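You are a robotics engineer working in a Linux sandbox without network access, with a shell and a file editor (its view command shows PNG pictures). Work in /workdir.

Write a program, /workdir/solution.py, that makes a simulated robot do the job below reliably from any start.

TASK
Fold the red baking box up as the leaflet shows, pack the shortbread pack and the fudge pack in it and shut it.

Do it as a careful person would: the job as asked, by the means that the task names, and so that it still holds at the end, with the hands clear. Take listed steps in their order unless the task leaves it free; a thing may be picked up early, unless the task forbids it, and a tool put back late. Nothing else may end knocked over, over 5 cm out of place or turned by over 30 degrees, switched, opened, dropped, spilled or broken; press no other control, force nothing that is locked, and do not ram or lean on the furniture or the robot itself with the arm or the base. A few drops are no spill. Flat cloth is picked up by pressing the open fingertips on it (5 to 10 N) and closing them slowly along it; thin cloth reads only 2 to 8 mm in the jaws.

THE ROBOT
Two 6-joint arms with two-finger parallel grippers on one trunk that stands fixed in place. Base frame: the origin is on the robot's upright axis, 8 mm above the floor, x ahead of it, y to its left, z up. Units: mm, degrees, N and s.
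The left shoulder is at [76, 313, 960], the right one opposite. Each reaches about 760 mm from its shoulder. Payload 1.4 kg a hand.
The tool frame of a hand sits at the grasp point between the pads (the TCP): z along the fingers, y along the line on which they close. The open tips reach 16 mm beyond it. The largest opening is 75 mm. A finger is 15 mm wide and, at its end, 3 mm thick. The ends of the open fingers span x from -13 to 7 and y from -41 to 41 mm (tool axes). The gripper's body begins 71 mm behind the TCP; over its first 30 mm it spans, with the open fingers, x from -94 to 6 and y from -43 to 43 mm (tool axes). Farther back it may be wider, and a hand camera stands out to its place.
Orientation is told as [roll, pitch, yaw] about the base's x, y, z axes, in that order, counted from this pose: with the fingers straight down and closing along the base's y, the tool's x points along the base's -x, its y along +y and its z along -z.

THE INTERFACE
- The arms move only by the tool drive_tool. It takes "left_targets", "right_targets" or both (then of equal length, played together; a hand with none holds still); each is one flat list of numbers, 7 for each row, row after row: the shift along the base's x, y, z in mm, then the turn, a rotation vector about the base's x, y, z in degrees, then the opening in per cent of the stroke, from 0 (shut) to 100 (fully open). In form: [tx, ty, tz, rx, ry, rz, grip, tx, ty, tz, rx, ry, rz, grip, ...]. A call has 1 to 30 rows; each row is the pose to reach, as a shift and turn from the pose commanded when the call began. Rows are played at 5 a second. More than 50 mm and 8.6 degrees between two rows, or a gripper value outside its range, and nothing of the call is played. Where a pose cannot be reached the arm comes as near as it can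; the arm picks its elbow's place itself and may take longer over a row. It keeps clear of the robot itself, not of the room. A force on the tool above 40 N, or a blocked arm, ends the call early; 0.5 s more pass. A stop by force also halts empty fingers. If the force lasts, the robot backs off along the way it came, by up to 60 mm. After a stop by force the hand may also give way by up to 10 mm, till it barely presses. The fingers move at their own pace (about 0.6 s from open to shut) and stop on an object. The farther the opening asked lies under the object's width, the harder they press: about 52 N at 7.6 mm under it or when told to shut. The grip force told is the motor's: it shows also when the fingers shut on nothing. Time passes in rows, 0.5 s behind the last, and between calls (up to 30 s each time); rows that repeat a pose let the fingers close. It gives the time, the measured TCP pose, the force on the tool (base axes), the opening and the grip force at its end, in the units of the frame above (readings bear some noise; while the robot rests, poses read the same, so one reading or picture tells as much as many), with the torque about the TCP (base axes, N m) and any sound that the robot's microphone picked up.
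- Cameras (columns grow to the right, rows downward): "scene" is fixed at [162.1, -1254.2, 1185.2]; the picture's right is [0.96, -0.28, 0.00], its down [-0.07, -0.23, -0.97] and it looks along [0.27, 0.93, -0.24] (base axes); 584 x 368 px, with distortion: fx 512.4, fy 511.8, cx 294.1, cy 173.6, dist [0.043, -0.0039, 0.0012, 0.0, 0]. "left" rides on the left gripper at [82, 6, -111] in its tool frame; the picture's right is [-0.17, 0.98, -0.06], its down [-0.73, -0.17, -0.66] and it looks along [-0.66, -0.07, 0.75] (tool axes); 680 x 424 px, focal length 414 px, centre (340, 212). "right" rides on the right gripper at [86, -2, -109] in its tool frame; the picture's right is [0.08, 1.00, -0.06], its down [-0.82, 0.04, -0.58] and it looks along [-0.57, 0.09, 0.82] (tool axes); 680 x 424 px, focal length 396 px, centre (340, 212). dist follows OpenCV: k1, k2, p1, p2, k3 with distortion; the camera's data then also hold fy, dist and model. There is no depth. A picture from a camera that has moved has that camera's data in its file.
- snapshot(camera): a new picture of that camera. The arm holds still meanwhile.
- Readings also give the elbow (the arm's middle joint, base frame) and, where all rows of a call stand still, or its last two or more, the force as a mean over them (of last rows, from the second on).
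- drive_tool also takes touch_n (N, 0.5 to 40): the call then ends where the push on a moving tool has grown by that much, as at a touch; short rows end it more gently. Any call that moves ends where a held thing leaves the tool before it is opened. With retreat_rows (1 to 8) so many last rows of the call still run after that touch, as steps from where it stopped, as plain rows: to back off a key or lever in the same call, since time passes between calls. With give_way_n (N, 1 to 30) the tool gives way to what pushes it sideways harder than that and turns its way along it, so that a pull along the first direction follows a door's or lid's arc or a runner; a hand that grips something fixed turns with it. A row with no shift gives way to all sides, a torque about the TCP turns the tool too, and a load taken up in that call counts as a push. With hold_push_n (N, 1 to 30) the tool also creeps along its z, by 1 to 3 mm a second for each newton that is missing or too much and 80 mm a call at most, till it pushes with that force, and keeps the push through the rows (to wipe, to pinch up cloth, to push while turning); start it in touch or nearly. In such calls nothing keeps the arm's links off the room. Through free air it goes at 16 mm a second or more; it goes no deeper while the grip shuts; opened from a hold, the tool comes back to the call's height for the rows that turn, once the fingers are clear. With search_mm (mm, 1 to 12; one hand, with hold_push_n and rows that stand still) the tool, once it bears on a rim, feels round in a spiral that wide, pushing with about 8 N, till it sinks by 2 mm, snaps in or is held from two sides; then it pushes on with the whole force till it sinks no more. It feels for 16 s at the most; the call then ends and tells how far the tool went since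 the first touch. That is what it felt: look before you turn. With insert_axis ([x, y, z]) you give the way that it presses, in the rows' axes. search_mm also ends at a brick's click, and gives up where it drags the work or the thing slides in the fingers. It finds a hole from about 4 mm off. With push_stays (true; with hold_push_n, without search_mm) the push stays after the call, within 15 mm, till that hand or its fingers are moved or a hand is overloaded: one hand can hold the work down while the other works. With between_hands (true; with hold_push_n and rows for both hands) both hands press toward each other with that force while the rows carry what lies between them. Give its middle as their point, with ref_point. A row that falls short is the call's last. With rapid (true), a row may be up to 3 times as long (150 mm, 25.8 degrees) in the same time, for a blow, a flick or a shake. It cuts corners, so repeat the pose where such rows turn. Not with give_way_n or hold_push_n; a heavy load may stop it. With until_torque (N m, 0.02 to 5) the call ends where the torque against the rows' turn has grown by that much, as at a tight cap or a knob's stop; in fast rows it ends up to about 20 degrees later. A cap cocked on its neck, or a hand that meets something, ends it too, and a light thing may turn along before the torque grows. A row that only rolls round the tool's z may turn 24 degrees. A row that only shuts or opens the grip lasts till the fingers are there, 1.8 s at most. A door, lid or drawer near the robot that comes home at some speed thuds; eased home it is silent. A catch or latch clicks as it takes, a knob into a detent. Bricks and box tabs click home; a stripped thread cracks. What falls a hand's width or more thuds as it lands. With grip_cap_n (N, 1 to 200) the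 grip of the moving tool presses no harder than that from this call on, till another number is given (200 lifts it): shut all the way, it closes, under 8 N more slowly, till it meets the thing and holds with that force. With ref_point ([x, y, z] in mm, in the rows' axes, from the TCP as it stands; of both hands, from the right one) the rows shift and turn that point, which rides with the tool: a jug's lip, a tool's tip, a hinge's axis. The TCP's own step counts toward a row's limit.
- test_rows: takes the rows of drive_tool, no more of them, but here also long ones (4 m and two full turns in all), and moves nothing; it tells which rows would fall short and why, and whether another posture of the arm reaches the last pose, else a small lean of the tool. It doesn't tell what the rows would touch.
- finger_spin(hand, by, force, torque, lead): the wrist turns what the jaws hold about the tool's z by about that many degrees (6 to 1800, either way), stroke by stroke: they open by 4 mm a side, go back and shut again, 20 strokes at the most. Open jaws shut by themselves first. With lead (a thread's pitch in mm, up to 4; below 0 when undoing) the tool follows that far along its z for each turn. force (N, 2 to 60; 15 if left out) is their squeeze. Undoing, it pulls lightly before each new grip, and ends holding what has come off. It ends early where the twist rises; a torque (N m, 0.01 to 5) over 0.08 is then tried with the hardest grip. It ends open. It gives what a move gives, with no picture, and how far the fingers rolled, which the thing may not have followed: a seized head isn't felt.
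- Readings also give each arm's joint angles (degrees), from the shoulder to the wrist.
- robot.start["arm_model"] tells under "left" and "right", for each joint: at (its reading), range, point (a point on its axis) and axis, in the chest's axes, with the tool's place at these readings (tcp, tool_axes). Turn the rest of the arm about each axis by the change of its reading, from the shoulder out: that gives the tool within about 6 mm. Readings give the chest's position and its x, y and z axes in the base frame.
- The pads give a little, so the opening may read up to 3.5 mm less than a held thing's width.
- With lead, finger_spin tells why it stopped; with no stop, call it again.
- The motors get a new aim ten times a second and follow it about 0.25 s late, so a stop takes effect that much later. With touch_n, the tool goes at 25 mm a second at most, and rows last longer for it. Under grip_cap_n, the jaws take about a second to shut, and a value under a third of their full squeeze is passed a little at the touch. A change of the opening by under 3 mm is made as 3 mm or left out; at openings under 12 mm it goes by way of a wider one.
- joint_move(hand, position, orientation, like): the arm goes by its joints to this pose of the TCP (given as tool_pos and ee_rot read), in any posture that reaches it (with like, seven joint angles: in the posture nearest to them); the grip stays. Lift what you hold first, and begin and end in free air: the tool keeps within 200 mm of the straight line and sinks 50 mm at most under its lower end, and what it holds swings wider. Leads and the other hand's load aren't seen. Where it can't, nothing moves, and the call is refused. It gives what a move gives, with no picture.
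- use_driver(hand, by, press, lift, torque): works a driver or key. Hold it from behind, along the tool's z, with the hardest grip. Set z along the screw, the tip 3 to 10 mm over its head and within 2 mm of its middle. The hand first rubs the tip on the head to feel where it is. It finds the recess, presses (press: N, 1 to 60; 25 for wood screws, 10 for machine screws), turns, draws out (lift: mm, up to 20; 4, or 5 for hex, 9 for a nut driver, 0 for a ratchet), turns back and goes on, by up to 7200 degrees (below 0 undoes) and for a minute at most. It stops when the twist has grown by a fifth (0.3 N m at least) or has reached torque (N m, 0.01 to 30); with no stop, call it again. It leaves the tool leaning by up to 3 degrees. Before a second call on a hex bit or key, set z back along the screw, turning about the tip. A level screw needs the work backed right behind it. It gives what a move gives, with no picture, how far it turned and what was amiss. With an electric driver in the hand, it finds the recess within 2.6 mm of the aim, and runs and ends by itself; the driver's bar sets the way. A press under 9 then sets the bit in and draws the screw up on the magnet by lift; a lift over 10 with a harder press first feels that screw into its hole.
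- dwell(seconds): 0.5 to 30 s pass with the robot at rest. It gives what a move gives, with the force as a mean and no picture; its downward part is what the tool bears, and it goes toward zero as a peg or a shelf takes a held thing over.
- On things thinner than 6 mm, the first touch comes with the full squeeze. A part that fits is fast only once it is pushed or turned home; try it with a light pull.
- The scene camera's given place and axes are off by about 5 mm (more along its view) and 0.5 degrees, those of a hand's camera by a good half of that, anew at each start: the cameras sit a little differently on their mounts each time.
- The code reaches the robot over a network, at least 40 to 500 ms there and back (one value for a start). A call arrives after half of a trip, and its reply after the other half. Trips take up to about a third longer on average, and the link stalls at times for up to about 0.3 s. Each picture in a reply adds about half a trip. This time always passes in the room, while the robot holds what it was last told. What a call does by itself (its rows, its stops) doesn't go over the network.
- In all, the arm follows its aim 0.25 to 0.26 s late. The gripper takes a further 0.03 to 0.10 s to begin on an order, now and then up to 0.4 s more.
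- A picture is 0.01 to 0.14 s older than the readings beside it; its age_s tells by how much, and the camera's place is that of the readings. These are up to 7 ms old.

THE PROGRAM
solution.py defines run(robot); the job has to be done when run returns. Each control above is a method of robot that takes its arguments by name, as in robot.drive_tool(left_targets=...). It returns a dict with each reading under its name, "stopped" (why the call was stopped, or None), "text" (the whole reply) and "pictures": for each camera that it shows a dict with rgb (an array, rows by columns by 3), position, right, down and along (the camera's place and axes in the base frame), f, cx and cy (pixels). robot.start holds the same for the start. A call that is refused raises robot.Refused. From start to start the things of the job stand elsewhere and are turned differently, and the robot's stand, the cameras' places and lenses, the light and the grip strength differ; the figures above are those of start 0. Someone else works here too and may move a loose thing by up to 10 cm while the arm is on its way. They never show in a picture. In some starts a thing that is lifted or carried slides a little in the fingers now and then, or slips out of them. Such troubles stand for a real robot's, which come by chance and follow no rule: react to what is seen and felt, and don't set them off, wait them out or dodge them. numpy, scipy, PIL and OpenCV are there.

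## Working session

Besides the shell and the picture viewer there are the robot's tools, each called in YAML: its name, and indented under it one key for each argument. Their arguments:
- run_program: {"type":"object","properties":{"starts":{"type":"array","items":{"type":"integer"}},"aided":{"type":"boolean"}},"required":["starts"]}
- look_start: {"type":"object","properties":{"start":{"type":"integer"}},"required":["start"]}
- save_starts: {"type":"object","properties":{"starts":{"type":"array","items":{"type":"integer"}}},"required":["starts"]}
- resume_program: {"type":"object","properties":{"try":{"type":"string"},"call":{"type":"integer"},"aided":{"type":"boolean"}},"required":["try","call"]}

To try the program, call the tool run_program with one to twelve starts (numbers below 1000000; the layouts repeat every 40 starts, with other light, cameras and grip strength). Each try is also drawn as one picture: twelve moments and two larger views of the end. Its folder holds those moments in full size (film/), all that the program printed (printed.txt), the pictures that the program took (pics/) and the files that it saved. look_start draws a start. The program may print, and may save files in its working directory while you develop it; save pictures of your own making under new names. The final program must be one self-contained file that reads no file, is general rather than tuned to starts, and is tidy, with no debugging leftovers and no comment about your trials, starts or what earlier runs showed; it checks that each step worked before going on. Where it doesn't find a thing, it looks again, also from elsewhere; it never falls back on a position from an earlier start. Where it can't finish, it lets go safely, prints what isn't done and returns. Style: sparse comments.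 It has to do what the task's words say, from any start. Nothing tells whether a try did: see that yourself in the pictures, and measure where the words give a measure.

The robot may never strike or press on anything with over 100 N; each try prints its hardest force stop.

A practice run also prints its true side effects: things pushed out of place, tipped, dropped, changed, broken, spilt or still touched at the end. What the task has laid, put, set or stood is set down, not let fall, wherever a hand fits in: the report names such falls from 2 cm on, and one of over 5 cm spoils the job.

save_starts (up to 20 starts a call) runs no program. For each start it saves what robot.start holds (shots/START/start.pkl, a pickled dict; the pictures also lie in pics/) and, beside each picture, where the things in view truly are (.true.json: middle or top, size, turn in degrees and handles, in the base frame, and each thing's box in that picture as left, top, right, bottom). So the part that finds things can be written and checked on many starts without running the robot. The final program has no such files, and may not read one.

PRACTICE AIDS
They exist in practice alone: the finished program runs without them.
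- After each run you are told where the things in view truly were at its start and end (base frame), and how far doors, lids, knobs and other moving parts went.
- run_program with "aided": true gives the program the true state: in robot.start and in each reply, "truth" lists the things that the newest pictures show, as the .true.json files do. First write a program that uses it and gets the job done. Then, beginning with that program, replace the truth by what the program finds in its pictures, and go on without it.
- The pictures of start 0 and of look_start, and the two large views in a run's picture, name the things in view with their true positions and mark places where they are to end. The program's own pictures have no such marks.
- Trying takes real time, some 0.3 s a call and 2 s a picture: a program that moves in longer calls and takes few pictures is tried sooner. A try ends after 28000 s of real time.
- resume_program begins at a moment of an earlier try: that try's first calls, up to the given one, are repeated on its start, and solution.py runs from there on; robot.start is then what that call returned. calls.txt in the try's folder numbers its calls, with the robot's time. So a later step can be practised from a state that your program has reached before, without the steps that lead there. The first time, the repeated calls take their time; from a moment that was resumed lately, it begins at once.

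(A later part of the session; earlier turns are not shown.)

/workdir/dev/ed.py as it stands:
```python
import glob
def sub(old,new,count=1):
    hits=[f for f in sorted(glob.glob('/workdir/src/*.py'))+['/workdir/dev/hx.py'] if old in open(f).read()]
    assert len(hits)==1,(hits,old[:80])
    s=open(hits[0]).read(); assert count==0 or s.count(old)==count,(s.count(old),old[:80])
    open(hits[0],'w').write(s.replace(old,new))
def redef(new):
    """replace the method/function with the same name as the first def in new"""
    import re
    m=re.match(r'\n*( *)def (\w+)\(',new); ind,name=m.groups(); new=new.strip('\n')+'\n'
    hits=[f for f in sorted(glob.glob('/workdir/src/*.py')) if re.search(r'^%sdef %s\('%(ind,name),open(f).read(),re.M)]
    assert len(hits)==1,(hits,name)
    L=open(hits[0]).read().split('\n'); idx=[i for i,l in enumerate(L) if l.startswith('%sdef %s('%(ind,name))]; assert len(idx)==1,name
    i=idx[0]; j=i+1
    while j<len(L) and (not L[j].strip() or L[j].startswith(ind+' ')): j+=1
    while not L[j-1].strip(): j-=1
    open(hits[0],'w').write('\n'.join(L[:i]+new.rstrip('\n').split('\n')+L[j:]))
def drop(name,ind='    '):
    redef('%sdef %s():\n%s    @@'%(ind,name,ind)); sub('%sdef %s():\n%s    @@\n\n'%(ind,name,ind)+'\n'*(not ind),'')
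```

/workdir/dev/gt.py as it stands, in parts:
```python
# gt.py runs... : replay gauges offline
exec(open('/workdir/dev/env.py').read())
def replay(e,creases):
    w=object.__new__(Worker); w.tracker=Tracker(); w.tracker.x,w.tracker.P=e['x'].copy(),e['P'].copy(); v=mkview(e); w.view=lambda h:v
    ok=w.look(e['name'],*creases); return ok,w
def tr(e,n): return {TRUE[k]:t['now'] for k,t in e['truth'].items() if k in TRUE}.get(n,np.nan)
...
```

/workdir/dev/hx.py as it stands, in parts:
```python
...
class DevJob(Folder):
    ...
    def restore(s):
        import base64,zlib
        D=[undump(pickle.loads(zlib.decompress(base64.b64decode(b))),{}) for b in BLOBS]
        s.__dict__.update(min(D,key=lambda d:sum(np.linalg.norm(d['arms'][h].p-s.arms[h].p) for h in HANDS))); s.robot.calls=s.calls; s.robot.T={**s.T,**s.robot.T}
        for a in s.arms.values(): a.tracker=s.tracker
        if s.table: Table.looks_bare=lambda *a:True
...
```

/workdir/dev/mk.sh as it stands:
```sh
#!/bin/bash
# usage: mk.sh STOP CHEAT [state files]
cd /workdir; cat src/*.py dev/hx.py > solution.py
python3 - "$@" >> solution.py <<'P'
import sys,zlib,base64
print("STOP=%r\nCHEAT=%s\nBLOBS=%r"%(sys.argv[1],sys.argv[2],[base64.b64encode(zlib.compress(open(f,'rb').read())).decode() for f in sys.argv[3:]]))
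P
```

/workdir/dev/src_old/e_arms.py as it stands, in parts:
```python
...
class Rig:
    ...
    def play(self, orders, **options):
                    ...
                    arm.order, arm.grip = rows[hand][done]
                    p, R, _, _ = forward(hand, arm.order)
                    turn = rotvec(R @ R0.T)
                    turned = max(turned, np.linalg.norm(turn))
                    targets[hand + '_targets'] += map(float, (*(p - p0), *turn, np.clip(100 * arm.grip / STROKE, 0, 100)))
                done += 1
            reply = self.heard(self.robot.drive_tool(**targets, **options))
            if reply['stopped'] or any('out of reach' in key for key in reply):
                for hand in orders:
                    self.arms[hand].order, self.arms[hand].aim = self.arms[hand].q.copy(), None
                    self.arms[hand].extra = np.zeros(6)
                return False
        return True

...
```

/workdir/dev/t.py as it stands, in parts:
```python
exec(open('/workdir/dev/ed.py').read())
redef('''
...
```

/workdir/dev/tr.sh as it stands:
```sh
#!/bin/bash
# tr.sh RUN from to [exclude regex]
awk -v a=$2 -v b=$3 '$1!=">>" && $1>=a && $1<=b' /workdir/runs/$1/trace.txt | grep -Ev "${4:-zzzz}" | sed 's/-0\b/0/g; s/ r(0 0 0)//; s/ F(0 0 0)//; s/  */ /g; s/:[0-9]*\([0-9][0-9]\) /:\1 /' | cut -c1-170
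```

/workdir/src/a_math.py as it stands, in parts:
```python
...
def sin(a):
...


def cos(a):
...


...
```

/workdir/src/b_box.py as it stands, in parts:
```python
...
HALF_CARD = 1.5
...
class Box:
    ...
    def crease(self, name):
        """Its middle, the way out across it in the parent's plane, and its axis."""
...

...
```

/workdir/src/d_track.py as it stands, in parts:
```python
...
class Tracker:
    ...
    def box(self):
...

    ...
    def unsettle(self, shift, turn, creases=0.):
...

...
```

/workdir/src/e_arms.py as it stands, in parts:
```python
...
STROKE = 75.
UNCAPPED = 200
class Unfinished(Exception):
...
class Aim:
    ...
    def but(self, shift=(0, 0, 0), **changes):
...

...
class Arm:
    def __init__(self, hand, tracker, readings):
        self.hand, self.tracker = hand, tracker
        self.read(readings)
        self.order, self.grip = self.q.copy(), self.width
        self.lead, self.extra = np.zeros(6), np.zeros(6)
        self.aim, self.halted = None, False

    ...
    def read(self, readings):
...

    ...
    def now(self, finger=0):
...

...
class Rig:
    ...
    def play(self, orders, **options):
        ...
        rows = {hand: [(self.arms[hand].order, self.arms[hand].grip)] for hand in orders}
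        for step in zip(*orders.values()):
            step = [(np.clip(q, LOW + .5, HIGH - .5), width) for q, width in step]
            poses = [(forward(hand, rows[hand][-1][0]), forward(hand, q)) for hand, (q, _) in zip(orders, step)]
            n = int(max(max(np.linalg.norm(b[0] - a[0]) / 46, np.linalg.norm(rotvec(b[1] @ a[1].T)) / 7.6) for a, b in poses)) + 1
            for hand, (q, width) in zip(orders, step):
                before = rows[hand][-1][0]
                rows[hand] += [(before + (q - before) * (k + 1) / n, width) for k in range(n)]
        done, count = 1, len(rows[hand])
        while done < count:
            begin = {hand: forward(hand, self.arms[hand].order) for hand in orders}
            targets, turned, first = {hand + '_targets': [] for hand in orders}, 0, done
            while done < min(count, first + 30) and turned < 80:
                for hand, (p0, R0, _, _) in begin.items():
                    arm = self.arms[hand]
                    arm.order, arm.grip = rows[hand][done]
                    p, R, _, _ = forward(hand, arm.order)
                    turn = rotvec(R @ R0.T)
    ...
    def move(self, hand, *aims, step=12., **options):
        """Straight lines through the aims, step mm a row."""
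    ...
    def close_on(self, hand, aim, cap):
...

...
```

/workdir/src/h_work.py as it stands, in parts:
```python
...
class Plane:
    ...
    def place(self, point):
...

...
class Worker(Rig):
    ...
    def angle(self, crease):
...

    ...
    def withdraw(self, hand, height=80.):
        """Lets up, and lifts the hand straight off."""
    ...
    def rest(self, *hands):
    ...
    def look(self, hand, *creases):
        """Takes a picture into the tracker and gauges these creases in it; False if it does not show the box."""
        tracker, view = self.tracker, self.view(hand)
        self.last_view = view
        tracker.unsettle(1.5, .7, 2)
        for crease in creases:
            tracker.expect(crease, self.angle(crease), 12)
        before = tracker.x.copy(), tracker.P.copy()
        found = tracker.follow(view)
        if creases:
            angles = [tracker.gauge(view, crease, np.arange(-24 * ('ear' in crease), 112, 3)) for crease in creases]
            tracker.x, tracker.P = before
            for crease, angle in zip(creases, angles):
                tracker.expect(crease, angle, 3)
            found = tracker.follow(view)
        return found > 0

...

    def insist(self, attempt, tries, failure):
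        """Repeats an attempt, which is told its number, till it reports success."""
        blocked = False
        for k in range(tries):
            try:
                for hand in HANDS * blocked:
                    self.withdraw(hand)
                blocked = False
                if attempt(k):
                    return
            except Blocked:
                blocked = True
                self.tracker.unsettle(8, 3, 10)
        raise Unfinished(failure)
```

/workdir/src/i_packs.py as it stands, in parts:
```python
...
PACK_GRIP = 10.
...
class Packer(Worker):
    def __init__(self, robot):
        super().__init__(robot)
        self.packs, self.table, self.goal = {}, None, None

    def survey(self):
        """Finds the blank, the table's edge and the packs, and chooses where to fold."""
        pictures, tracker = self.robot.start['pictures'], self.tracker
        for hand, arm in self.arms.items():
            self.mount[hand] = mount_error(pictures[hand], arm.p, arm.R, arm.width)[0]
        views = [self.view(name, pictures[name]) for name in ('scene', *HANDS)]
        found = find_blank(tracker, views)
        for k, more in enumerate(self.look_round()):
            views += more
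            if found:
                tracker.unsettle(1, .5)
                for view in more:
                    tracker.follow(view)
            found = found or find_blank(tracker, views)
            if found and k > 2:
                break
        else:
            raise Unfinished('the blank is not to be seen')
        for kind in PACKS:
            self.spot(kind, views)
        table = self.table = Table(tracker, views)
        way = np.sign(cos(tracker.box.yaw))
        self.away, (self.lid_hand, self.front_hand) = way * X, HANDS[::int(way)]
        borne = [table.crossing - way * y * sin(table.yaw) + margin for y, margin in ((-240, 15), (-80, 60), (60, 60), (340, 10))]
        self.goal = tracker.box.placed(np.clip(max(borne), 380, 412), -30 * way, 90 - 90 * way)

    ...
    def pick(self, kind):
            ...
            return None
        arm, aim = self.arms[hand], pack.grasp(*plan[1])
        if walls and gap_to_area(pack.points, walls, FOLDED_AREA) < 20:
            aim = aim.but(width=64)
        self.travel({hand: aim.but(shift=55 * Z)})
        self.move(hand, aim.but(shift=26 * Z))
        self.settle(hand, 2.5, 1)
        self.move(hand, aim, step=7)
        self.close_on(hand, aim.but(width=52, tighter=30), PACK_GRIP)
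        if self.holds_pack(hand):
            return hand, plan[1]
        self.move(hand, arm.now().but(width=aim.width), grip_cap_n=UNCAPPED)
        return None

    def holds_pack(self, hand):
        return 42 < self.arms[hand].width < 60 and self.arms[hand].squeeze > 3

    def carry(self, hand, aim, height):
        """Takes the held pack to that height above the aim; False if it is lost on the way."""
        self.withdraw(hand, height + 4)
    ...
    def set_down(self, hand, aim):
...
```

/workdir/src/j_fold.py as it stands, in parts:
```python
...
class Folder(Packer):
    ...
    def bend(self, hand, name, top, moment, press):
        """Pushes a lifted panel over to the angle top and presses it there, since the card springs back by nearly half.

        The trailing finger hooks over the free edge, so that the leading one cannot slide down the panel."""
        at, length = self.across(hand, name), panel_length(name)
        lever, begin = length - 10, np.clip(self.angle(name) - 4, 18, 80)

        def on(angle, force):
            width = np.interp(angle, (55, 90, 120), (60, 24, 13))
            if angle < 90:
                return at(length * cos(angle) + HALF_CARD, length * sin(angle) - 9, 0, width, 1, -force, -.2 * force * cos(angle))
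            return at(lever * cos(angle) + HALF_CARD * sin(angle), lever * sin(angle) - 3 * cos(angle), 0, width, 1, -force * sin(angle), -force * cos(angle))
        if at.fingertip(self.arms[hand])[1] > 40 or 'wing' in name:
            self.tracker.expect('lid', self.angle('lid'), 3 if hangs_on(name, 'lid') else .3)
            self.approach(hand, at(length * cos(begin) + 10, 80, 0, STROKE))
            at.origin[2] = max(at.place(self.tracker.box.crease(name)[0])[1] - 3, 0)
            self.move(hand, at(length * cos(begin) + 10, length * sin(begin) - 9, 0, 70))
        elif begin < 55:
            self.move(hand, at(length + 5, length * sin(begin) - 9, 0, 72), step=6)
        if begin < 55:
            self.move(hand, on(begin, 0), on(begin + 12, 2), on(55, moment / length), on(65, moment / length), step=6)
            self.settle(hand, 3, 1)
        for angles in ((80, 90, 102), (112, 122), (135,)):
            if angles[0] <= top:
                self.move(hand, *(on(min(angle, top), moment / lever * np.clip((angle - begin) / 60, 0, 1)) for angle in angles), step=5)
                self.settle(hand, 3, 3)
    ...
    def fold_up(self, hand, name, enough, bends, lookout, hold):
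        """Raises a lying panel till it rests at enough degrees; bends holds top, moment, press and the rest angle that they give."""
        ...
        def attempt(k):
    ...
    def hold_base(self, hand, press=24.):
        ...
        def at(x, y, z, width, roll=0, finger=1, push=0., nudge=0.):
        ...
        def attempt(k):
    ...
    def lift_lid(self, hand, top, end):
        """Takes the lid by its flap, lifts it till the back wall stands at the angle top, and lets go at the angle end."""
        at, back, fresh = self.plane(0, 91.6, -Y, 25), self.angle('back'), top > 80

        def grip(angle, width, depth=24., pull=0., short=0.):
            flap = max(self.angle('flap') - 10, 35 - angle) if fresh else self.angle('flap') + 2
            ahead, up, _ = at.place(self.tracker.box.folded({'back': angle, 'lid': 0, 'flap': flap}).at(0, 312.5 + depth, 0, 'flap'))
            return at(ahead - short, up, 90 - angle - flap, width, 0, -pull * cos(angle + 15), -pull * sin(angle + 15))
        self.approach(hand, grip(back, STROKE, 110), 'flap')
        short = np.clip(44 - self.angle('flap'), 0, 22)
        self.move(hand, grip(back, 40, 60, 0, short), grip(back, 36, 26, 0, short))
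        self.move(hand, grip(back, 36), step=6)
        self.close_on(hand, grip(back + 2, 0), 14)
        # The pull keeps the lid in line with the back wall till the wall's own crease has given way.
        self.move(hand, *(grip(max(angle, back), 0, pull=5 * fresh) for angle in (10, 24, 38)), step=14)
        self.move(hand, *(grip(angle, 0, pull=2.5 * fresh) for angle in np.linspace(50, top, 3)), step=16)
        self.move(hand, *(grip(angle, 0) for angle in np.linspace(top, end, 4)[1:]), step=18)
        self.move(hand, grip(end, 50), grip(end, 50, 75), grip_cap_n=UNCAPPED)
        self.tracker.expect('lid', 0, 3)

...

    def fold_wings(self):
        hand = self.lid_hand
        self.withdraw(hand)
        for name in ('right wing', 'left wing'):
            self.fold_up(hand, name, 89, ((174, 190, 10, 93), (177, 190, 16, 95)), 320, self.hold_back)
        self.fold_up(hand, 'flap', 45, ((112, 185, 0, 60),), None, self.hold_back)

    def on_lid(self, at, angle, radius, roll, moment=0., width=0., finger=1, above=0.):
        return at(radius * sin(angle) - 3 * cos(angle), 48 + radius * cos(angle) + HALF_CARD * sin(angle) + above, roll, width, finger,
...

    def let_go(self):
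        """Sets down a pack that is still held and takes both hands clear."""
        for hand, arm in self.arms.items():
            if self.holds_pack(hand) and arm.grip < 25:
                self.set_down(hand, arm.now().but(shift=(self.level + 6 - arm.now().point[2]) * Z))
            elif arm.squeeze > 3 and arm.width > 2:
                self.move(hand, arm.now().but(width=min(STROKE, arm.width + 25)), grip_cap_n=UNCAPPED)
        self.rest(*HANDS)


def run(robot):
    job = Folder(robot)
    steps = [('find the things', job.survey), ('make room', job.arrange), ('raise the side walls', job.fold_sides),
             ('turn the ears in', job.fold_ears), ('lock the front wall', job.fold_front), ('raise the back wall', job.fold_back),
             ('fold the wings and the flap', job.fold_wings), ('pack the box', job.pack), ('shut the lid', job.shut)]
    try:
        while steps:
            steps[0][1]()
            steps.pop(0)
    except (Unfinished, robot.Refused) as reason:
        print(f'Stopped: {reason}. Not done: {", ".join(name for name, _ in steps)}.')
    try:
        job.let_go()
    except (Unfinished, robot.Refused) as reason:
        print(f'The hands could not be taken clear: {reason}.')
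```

```bash
cd /workdir && grep -n ">> [0-9]* bend LW" runs/078_start55/trace.txt | head -4; dev/tr.sh 078_start55 478 535 | cut -c1-130
```

```text
519:>> 473 bend LW=77
535:>> 492 bend LW=77
554:>> 507 bend LW=60
572:>> 525 bend LW=77
478 bend:24 r (-76 268 28) e(2 0 -3) F(4 0 1) |9 w20/2 LW=108 lid=2
479 settle:30 r (-76 269 31) e(2 1 0) r(0 -1 0) F(3 0 0) |3 w20/1 lid=3
480 bend:24 r (-61 269 24) e(6 1 -4) r(0 -2 0) F(4 0 -1) |8 w14/2 LW=134 lid=0
481 settle:30 r (-61 269 25) e(6 1 -4) r(0 -1 0) F(4 0 -1) |4 w14/2 LW=133
482 settle:30 r (-62 270 27) e(5 2 -2) r(0 -1 0) F(3 0 -1) |5 w14/2 LW=129
483 settle:30 r (-64 268 29) e(4 0 0) r(0 -1 0) F(3 0 -1) |7 w14/1 LW=125
484 bend:24 r (-58 268 24) e(4 0 -1) r(0 -1 0) F(3 0 -2) |7 w14/1 LW=137
485 settle:30 r (-58 270 24) e(4 2 -1) r(0 -1 0) F(3 -1 -1) |2 w13/1 
486 settle:30 r (-58 268 25) e(4 0 0) r(0 -1 0) F(2 0 -2) |4 w13/2 LW=135
487 settle:30 r (-59 269 25) e(3 1 0) r(0 -1 0) F(2 -1 -2) |2 w13/0 
488 bend:27 r (-81 264 11) e(-28 -4 3) r(-1 6 0) F(1 0 -1) |3 w13/1 LW=96
489 bend:29 r (-80 264 12) e(-27 -4 4) r(-1 6 1) F(2 0 -5) |5 w14/1 
490 bend:31 r (-106 268 78) e(0 0 -4) r(0 -1 0) |2 w60/0 LW=77 lid=6
491 travel:49 r (2 319 113) e(2 -1 -2) F(0 0 1) |4 w4/0 
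492 look#79 r inspect:05 (2 3 1 -1) LW=77/77
493 travel:49 r (-104 268 79) e(0 0 -1) |7 w75/0 dB(2 3 1 -1)
494 look#80 r bend:14 (3 2 1 0)
495 bend:16 r (-102 268 32) e(2 0 -5) r(0 -1 0) F(0 0 2) |5 w71/0 
496 bend:24 r (-77 268 35) e(0 0 -3) F(3 0 0) |7 w20/2 LW=106
497 bend:24 r (-64 270 28) e(4 2 -7) r(0 -1 0) F(5 0 0) |6 w13/2 LW=125 lid=0
498 settle:30 r (-54 270 31) e(13 2 -3) r(1 -3 0) F(3 0 -1) |3 w13/1 LW=133
499 settle:30 r (-56 269 33) e(12 1 -1) r(0 -3 0) F(2 0 -1) |5 w13/1 LW=129
500 settle:30 r (-62 267 35) e(6 -1 1) r(0 -1 0) F(1 0 -3) |4 w13/0 LW=120
501 bend:24 r (-57 267 29) e(5 -1 -2) r(0 -1 -1) F(2 0 -2) |3 w13/1 LW=130
502 settle:30 r (-59 269 30) e(3 1 -1) F(2 0 -1) |2 w13/1 LW=126
503 bend:27 r (-79 266 14) e(-27 -2 2) r(0 6 0) F(1 0 0) |2 w13/0 LW=96
504 bend:29 r (-79 266 10) e(-27 -2 -2) r(0 6 0) F(2 0 -6) |5 w13/2 
505 bend:31 r (-106 269 86) e(0 1 -2) |4 w60/0 LW=77 lid=7
506 travel:49 r (1 320 114) e(1 0 -1) r(0 -1 0) |5 w3/0 
507 look#81 r inspect:05 (2 0 1 0) LW=77/77
508 travel:49 r (-103 270 79) e(1 2 -1) F(0 0 1) |4 w75/0 dB(2 0 1 0)
509 look#82 r bend:14 (4 0 1 0)
510 bend:16 r (-103 268 37) e(1 0 -1) |3 w72/0 dB(4 0 1 0)
511 bend:24 r (-78 268 35) e(0 0 -4) r(0 -1 0) F(3 0 0) |7 w20/1 LW=104 lid=5
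512 settle:30 r (-77 267 38) e(0 -1 -1) F(3 0 1) |6 w20/2 lid=7
513 bend:24 r (-57 270 30) e(10 2 -6) r(1 -2 -1) F(4 0 1) |3 w13/1 LW=132 lid=0
514 settle:30 r (-39 272 33) e(28 4 -3) r(0 -6 0) F(1 0 -1) |3 w13/0 LW=85 lid=3
515 settle:30 r (-58 267 34) e(9 -1 -2) r(0 -2 0) |2 w13/0 LW=77
516 settle:30 r (-62 268 34) e(5 0 -2) r(0 -1 0) F(0 0 -1) |1 w13/0 
517 bend:24 r (-50 270 24) e(12 2 -8) r(0 -2 0) F(0 0 1) |4 w13/0 
518 settle:30 r (-58 270 29) e(4 2 -3) r(0 -1 0) F(0 0 1) |3 w13/0 
519 settle:30 r (-59 267 31) e(3 -1 -2) r(0 -1 0) |3 w13/0 
520 settle:30 r (-57 269 30) e(5 1 -3) r(0 -1 0) F(0 0 1) |6 w13/0 
521 bend:27 r (-78 266 17) e(-26 -2 3) r(0 5 0) F(-1 0 0) |1 w13/0 LW=74 lid=2
522 bend:29 r (-65 266 5) e(-13 -2 -9) r(0 3 0) F(-1 0 -5) |1 w13/0 lid=0
523 bend:31 r (-105 267 86) e(1 -1 -3) r(0 -1 0) F(0 0 1) |3 w60/0 LW=60 lid=5
524 travel:49 r (1 320 114) e(1 0 -1) F(0 0 1) |4 w4/0 
525 look#83 r inspect:05 (3 -1 1 0) LW=61/60
526 travel:49 r (-116 270 80) e(-2 2 0) |4 w75/0 
527 look#84 r bend:14 (5 -1 1 0)
528 bend:16 r (-114 270 29) e(-1 2 -2) F(0 0 1) |2 w72/0 
529 bend:24 r (-73 268 31) e(5 0 -4) r(0 -1 0) F(4 0 0) |4 w20/2 LW=118
530 settle:30 r (-73 268 32) e(4 0 -3) r(0 -1 0) F(4 0 1) |4 w20/2 LW=117
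531 settle:30 r (-74 268 36) e(3 0 0) r(0 -1 0) F(4 0 0) |9 w20/1 LW=114
532 settle:30 r (-73 269 35) e(4 1 -1) r(0 -1 0) F(3 0 1) |6 w20/1 
533 bend:24 r (-58 269 27) e(10 1 -5) r(1 -2 0) F(4 0 1) |4 w13/1 LW=134 lid=0
534 settle:30 r (-57 270 33) e(11 2 1) r(0 -3 0) F(3 0 -2) |4 w13/2 LW=129
535 settle:30 r (-58 268 32) e(10 0 -1) r(0 -2 0) F(1 0 -2) |5 w13/0 
```

```bash
cd /workdir && dev/tr.sh 078_start54 42 70 | grep -E "spot|draw|close" | cut -c1-130; dev/tr.sh 078_start58 44 70 | grep -E "spot|draw|close" | cut -c1-130; export OMP_NUM_THREADS=1; cat dev/gv.py; python3 dev/gv.py 078_start53:61 078_start59:65 078_start59:67 078_start54:19
```

```text
49 spot#20 fudge pick:61 (-9 -10 0) (674 -435 755)
51 spot#21 fudge pick:61 (-9 -10 0) (674 -435 755)
53 draw_near:46 r (191 -383 24) e(4 -4 5) r(-1 -1 0) F(-2 1 -4) |5 w0/34 
54 withdraw:43 r (187 -380 76) e(0 0 -2) |6 w0/34 
56 spot#22 fudge pick:61 (-9 -8 0) (626 -423 755)
58 spot#23 fudge pick:61 (-1 -11 0) (626 -423 755)
62 close_on:14 r (215 -412 8) e(-2 -1 1) F(1 0 -1) |8 w52/6 
63 withdraw:43 r (206 -410 19) e(-10 1 -15) r(1 3 0) F(0 0 3) |4 w51/9 
69 withdraw:43 r (235 -180 74) e(1 -1 -4) F(-1 0 1) |6 w62/0 
70 spot#24 fudge clear_away:37 (9 -11 0) (636 -192 755)
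48 spot#17 fudge pick:61 (-7 3 0) (482 416 742)
52 close_on:14 l (-90 -394 17) e(-13 -3 15) r(-1 3 0) F(0 0 -4) |8 w44/0 
53 close_on:14 l (-93 -395 18) e(-16 -4 16) r(-1 4 0) F(0 0 -4) |9 w26/0 
54 close_on:14 l (-93 -397 18) e(-16 -6 16) r(-1 4 0) F(0 1 -4) |6 w24/1 
56 withdraw:43 l (-89 -396 76) e(4 2 -2) r(0 -1 0) F(0 0 1) |2 w75/0 
58 spot#18 fudge pick:61 (-6 0 0) (527 486 742)
60 spot#19 fudge pick:61 (4 1 0) (527 486 742)
62 spot#20 fudge pick:61 (7 -3 0) (527 486 742)
67 close_on:14 l (-136 -459 3) e(-2 -2 0) |6 w51/12 
68 withdraw:43 l (-125 -453 25) e(8 4 -10) r(1 -2 0) F(1 0 3) |4 w51/12 
# gv.py run:idx ... : show replayed gauges
__name__='x'; exec(open('/workdir/dev/gt.py').read())
ims=[]
for a in sys.argv[1:]:
    r,i=a.split(':'); e=runlog(r)[int(i)]; ok,w=replay(e,e.get('creases',())); print(a,ok,['%s %.0f<%.0f/%.0f'%(short(n),w.angle(n),e['x'][ANGLE[n]],tr(e,n)) for n in CREASES if abs(w.angle(n)-tr(e,n))>2.5])
    ims.append(overlay(mkview(e),w.tracker,.9))
sheet(ims,2)
078_start53:61 True ['RW 105<93/94']
078_start59:65 True ['LFE 93<93/90', 'LW 108<93/91', 'RBE 87<87/90']
078_start59:67 True ['flap 6<13/17', 'LFE 93<93/90', 'LW 103<105/91', 'RBE 87<87/90']
078_start54:19 False []
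```

View /workdir/dev/a.png

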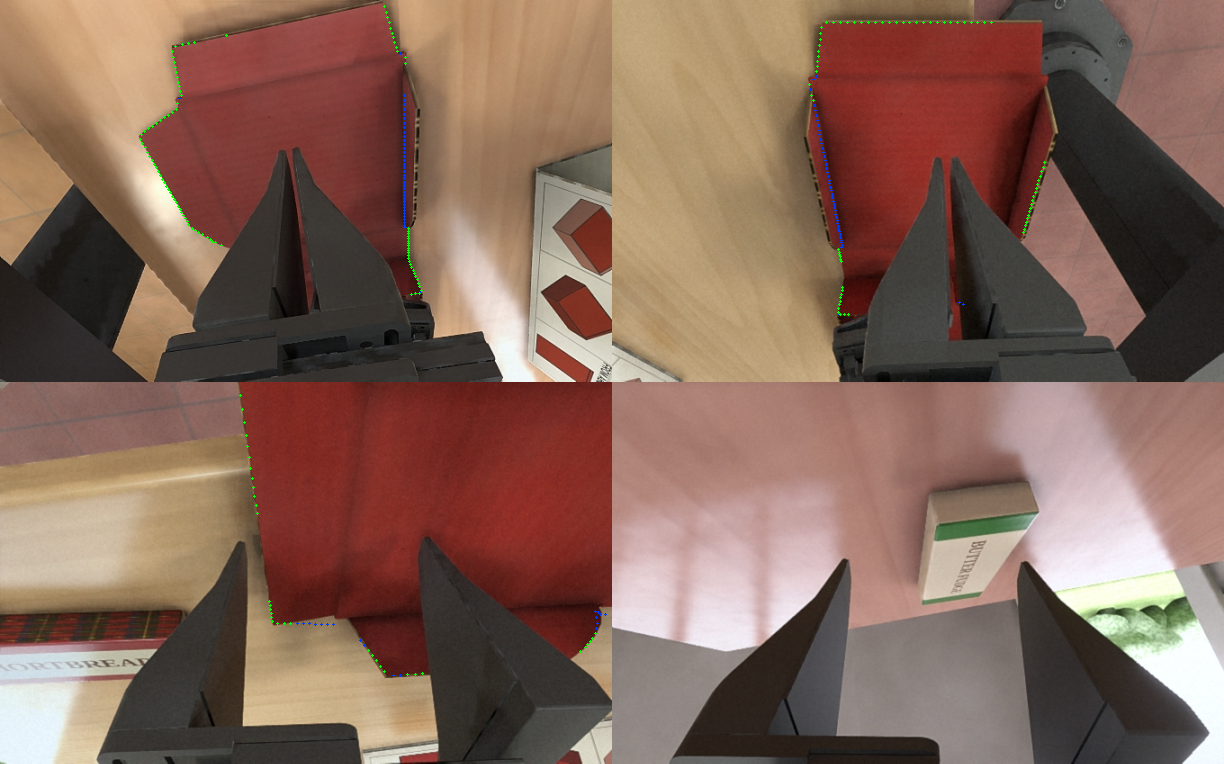

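```bash
cd /workdir && cat > /tmp/e.py <<'EOF'
exec(open('/workdir/dev/ed.py').read())
sub('''            flap = max(self.angle('flap') - 10, 35 - angle) if fresh else self.angle('flap') + 2
''','''            flap = np.clip(self.angle('flap') - 10, 35 - angle, 104 - angle) if fresh else min(self.angle('flap') + 2, 126 - angle)
''')
sub("return at(ahead - short, up, 90 - angle - flap,","return at(ahead - short, max(up, 17.5), 90 - angle - flap,")
sub('''        self.move(hand, grip(back, 40, 60, 0, short), grip(back, 36, 26, 0, short))
        self.move(hand, grip(back, 36), step=6)
''','''        self.move(hand, grip(back, 36, 55, 0, short))
        self.move(hand, grip(back, 36, 26, 0, short), grip(back, 36), step=6)
''')
sub("np.arange(-24 * ('ear' in crease), 112, 3)","np.arange(-24 * ('ear' in crease), 100, 3)")
redef('''
    def fold_wings(self):
        hand = self.lid_hand
        self.withdraw(hand)
        self.fold_up(hand, 'flap', 45, ((112, 185, 0, 60),), None, lambda: self.hold_base(self.front_hand))
        for name in ('right wing', 'left wing'):
            self.fold_up(hand, name, 89, ((174, 190, 10, 93), (177, 190, 16, 95)), 320, self.hold_back)
''')
sub('''        lever, begin = length - 10, np.clip(self.angle(name) - 4, 18, 80)

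        def on(angle, force):
            width = np.interp(angle, (55, 90, 120), (60, 24, 13))
            if angle < 90:
                return at(length * cos(angle) + HALF_CARD, length * sin(angle) - 9, 0, width, 1, -force, -.2 * force * cos(angle))
            return at(lever * cos(angle) + HALF_CARD * sin(angle), lever * sin(angle) - 3 * cos(angle), 0, width, 1, -force * sin(angle), -force * cos(angle))
''','''        lever, begin, raised = length - 10, np.clip(self.angle(name) - 4, 18, 80), 0

        def on(angle, force):
            width, up = np.interp(angle, (55, 90, 120), (60, 24, 13)), np.interp(angle, (90, 120), (raised, 0))
            if angle < 90:
                return at(length * cos(angle) + HALF_CARD, up + length * sin(angle) - 9, 0, width, 1, -force, -.2 * force * cos(angle))
            return at(lever * cos(angle) + HALF_CARD * sin(angle), up + lever * sin(angle) - 3 * cos(angle), 0, width, 1,
                      -force * sin(angle), -force * cos(angle))
''')
sub('''            at.origin[2] = max(at.place(self.tracker.box.crease(name)[0])[1] - 3, 0)
            self.move(hand, at(length * cos(begin) + 10, length * sin(begin) - 9, 0, 70))
''','''            raised = max(at.place(self.tracker.box.crease(name)[0])[1] - 4, 0)
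            self.move(hand, at(length * cos(begin) + 10, raised + length * sin(begin) - 9, 0, 70))
''')
# let_go and insist move to the Packer
s=open('/workdir/src/h_work.py').read(); open('/workdir/src/h_work.py','w').write(s[:s.index('\n    def insist')])
s=open('/workdir/src/j_fold.py').read(); open('/workdir/src/j_fold.py','w').write(s[:s.index('\n    def let_go')]+'\n\n'+s[s.index('def run(robot)'):])
sub('''    def survey(self):
''','''    def let_go(self, higher_first=True):
        """Sets down a pack or frees a panel that is still held, and takes both hands clear."""
        for hand, arm in sorted(self.arms.items(), key=lambda item: item[1].p[2], reverse=higher_first):
            if self.holds_pack(hand) and self.carried:
                self.set_down(hand, arm.now().but(shift=(self.level + 6 - arm.now().point[2]) * Z))
            elif arm.squeeze > 3 and arm.width > 1.5:
                self.move(hand, arm.now().but(width=min(STROKE, arm.width + 40)), grip_cap_n=UNCAPPED)
            self.rest(hand)

    def insist(self, attempt, tries, failure):
        """Repeats an attempt, which is told its number, till it reports success."""
        blocks = 0
        for k in range(tries):
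            try:
                if blocks:
                    self.let_go(blocks % 2 == 1)
                blocks = 0
                if attempt(k):
                    return
            except Blocked:
                blocks += 1
                self.tracker.unsettle(8, 3, 10)
        raise Unfinished(failure)

    def survey(self):
''')
sub("self.packs, self.table, self.goal = {}, None, None","self.packs, self.table, self.goal, self.carrier = {}, None, None, None")
sub("if self.holds_pack(hand) and self.carried:","if self.holds_pack(hand):")
sub("return 42 < self.arms[hand].width < 60 and","return hand == self.carrier and 42 < self.arms[hand].width < 60 and")
sub('''        self.close_on(hand, aim.but(width=52, tighter=30), PACK_GRIP)
''','''        self.carrier = hand
        self.close_on(hand, aim.but(width=52, tighter=30), PACK_GRIP)
''')
EOF
python3 /tmp/e.py; grep -n "carrier\|grip_cap_n" src/i_packs.py
```

```text
41:        self.packs, self.table, self.goal, self.carrier = {}, None, None, None
49:                self.move(hand, arm.now().but(width=min(STROKE, arm.width + 40)), grip_cap_n=UNCAPPED)
165:        self.carrier = hand
169:        self.move(hand, arm.now().but(width=aim.width), grip_cap_n=UNCAPPED)
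173:        return hand == self.carrier and 42 < self.arms[hand].width < 60 and self.arms[hand].squeeze > 3
188:        self.move(hand, loose, loose, grip_cap_n=UNCAPPED)
```

```bash
cd /workdir && cat > /tmp/e.py <<'EOF'
exec(open('/workdir/dev/ed.py').read())
sub("self.packs, self.table, self.goal, self.carrier = {}, None, None, None","self.packs, self.table, self.goal = {}, None, None")
sub("        self.carrier = hand\n","")
redef('''
    def holds_pack(self, hand):
        arm = self.arms[hand]
        return arm.cap == PACK_GRIP and 42 < arm.width < 60 and arm.squeeze > 3
''')
sub("elif arm.squeeze > 3 and arm.width > 1.5:","elif arm.cap != UNCAPPED or arm.squeeze > 3 and arm.width > 1.5:")
sub("self.aim, self.halted = None, False","self.aim, self.halted, self.cap = None, False, UNCAPPED")
sub('''        done, count = 1, len(rows[hand])
''','''        for hand in orders:
            self.arms[hand].cap = options.get('grip_cap_n', self.arms[hand].cap)
        done, count = 1, len(rows[hand])
''')
sub("for a in s.arms.values(): a.tracker=s.tracker","for a in s.arms.values(): a.tracker=s.tracker; a.cap=getattr(a,'cap',200)")
EOF
python3 /tmp/e.py; export OMP_NUM_THREADS=1; timeout 280 python3 dev/dry.py fold "[(150,0),(340,0)]" 2>&1 | tail -14 | cut -c1-200 | tr '\n' '|'; dev/mk.sh none 0
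cat > dev/o.sh <<'EOF'
#!/bin/bash
# o.sh N: out.txt of the last N runs, without the routine lines
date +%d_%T
for d in $(ls -d /workdir/runs/* | tail -${1:-1}); do echo -n "== $(basename $d): "; cut -c1-${2:-110} $d/out.txt | grep -Ev "turn_ear ...=(8[6-9]|9[0-5])|raise_front front=(8[4-9]|90)|roll_in front=90 rim=(7[6-9]|8.)|heard: click, click|seat front=89 rim=(88|89|90) .*c2|pack_in \(-?[0-5] (-2[5-9]|-3[0-3]|3[6-9]|4[0-3]) 1[12] |pick .*\)$| fold_back back|lift_lid back=(.|29|3[0-2]) lid=-?[01] |swing_lid back=9[01] lid=(5[89]|6[012])|tuck back=(8[6-9]|9[01]) lid=9[0-4] flap=8[5-9]|pinch [0-2]\+|pinch 0-|pinch [12]-.W=[234].|pinch 3\+.W=[67]|bend .S=(7[5-9]|8.)|bend .W=9.|bend flap=(5[5-9]|6[0-5])" | sed -E 's/^[0-9]+ (pinch|bend) //; s/  +/ /g; s/-0\b/0/g; s/^0 survey //' | tr '\n' '|' | sed 's/|  */|/g'; echo; done
EOF
```

```text
turn_ear:149 leaf 150/0:-4 340/0:-24 |turn_ear:150 leaf 150/0:-10 340/0:-30 |turn_ear:153 hand 150/0:41 340/0:41 |turn_ear:154 hand 150/0:39 340/0:39 |turn_ear:155 hand 150/0:39 340/0:39 |turn_ear:150 trunk 150/0:51 |seat:217 hand 150/0:42 340/0:42 |seat:218 hand 150/0:42 340/0:42 |tuck:327 hand 150/0:29 340/0:29 |tuck:328 hand 150/0:34 340/0:34 |pinch:52 leaf 340/0:-9 |bend:84 leaf 340/0:-5 |turn_ear:152 leaf 340/0:9 |turn_ear:148 leaf 340/0:5 |
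```

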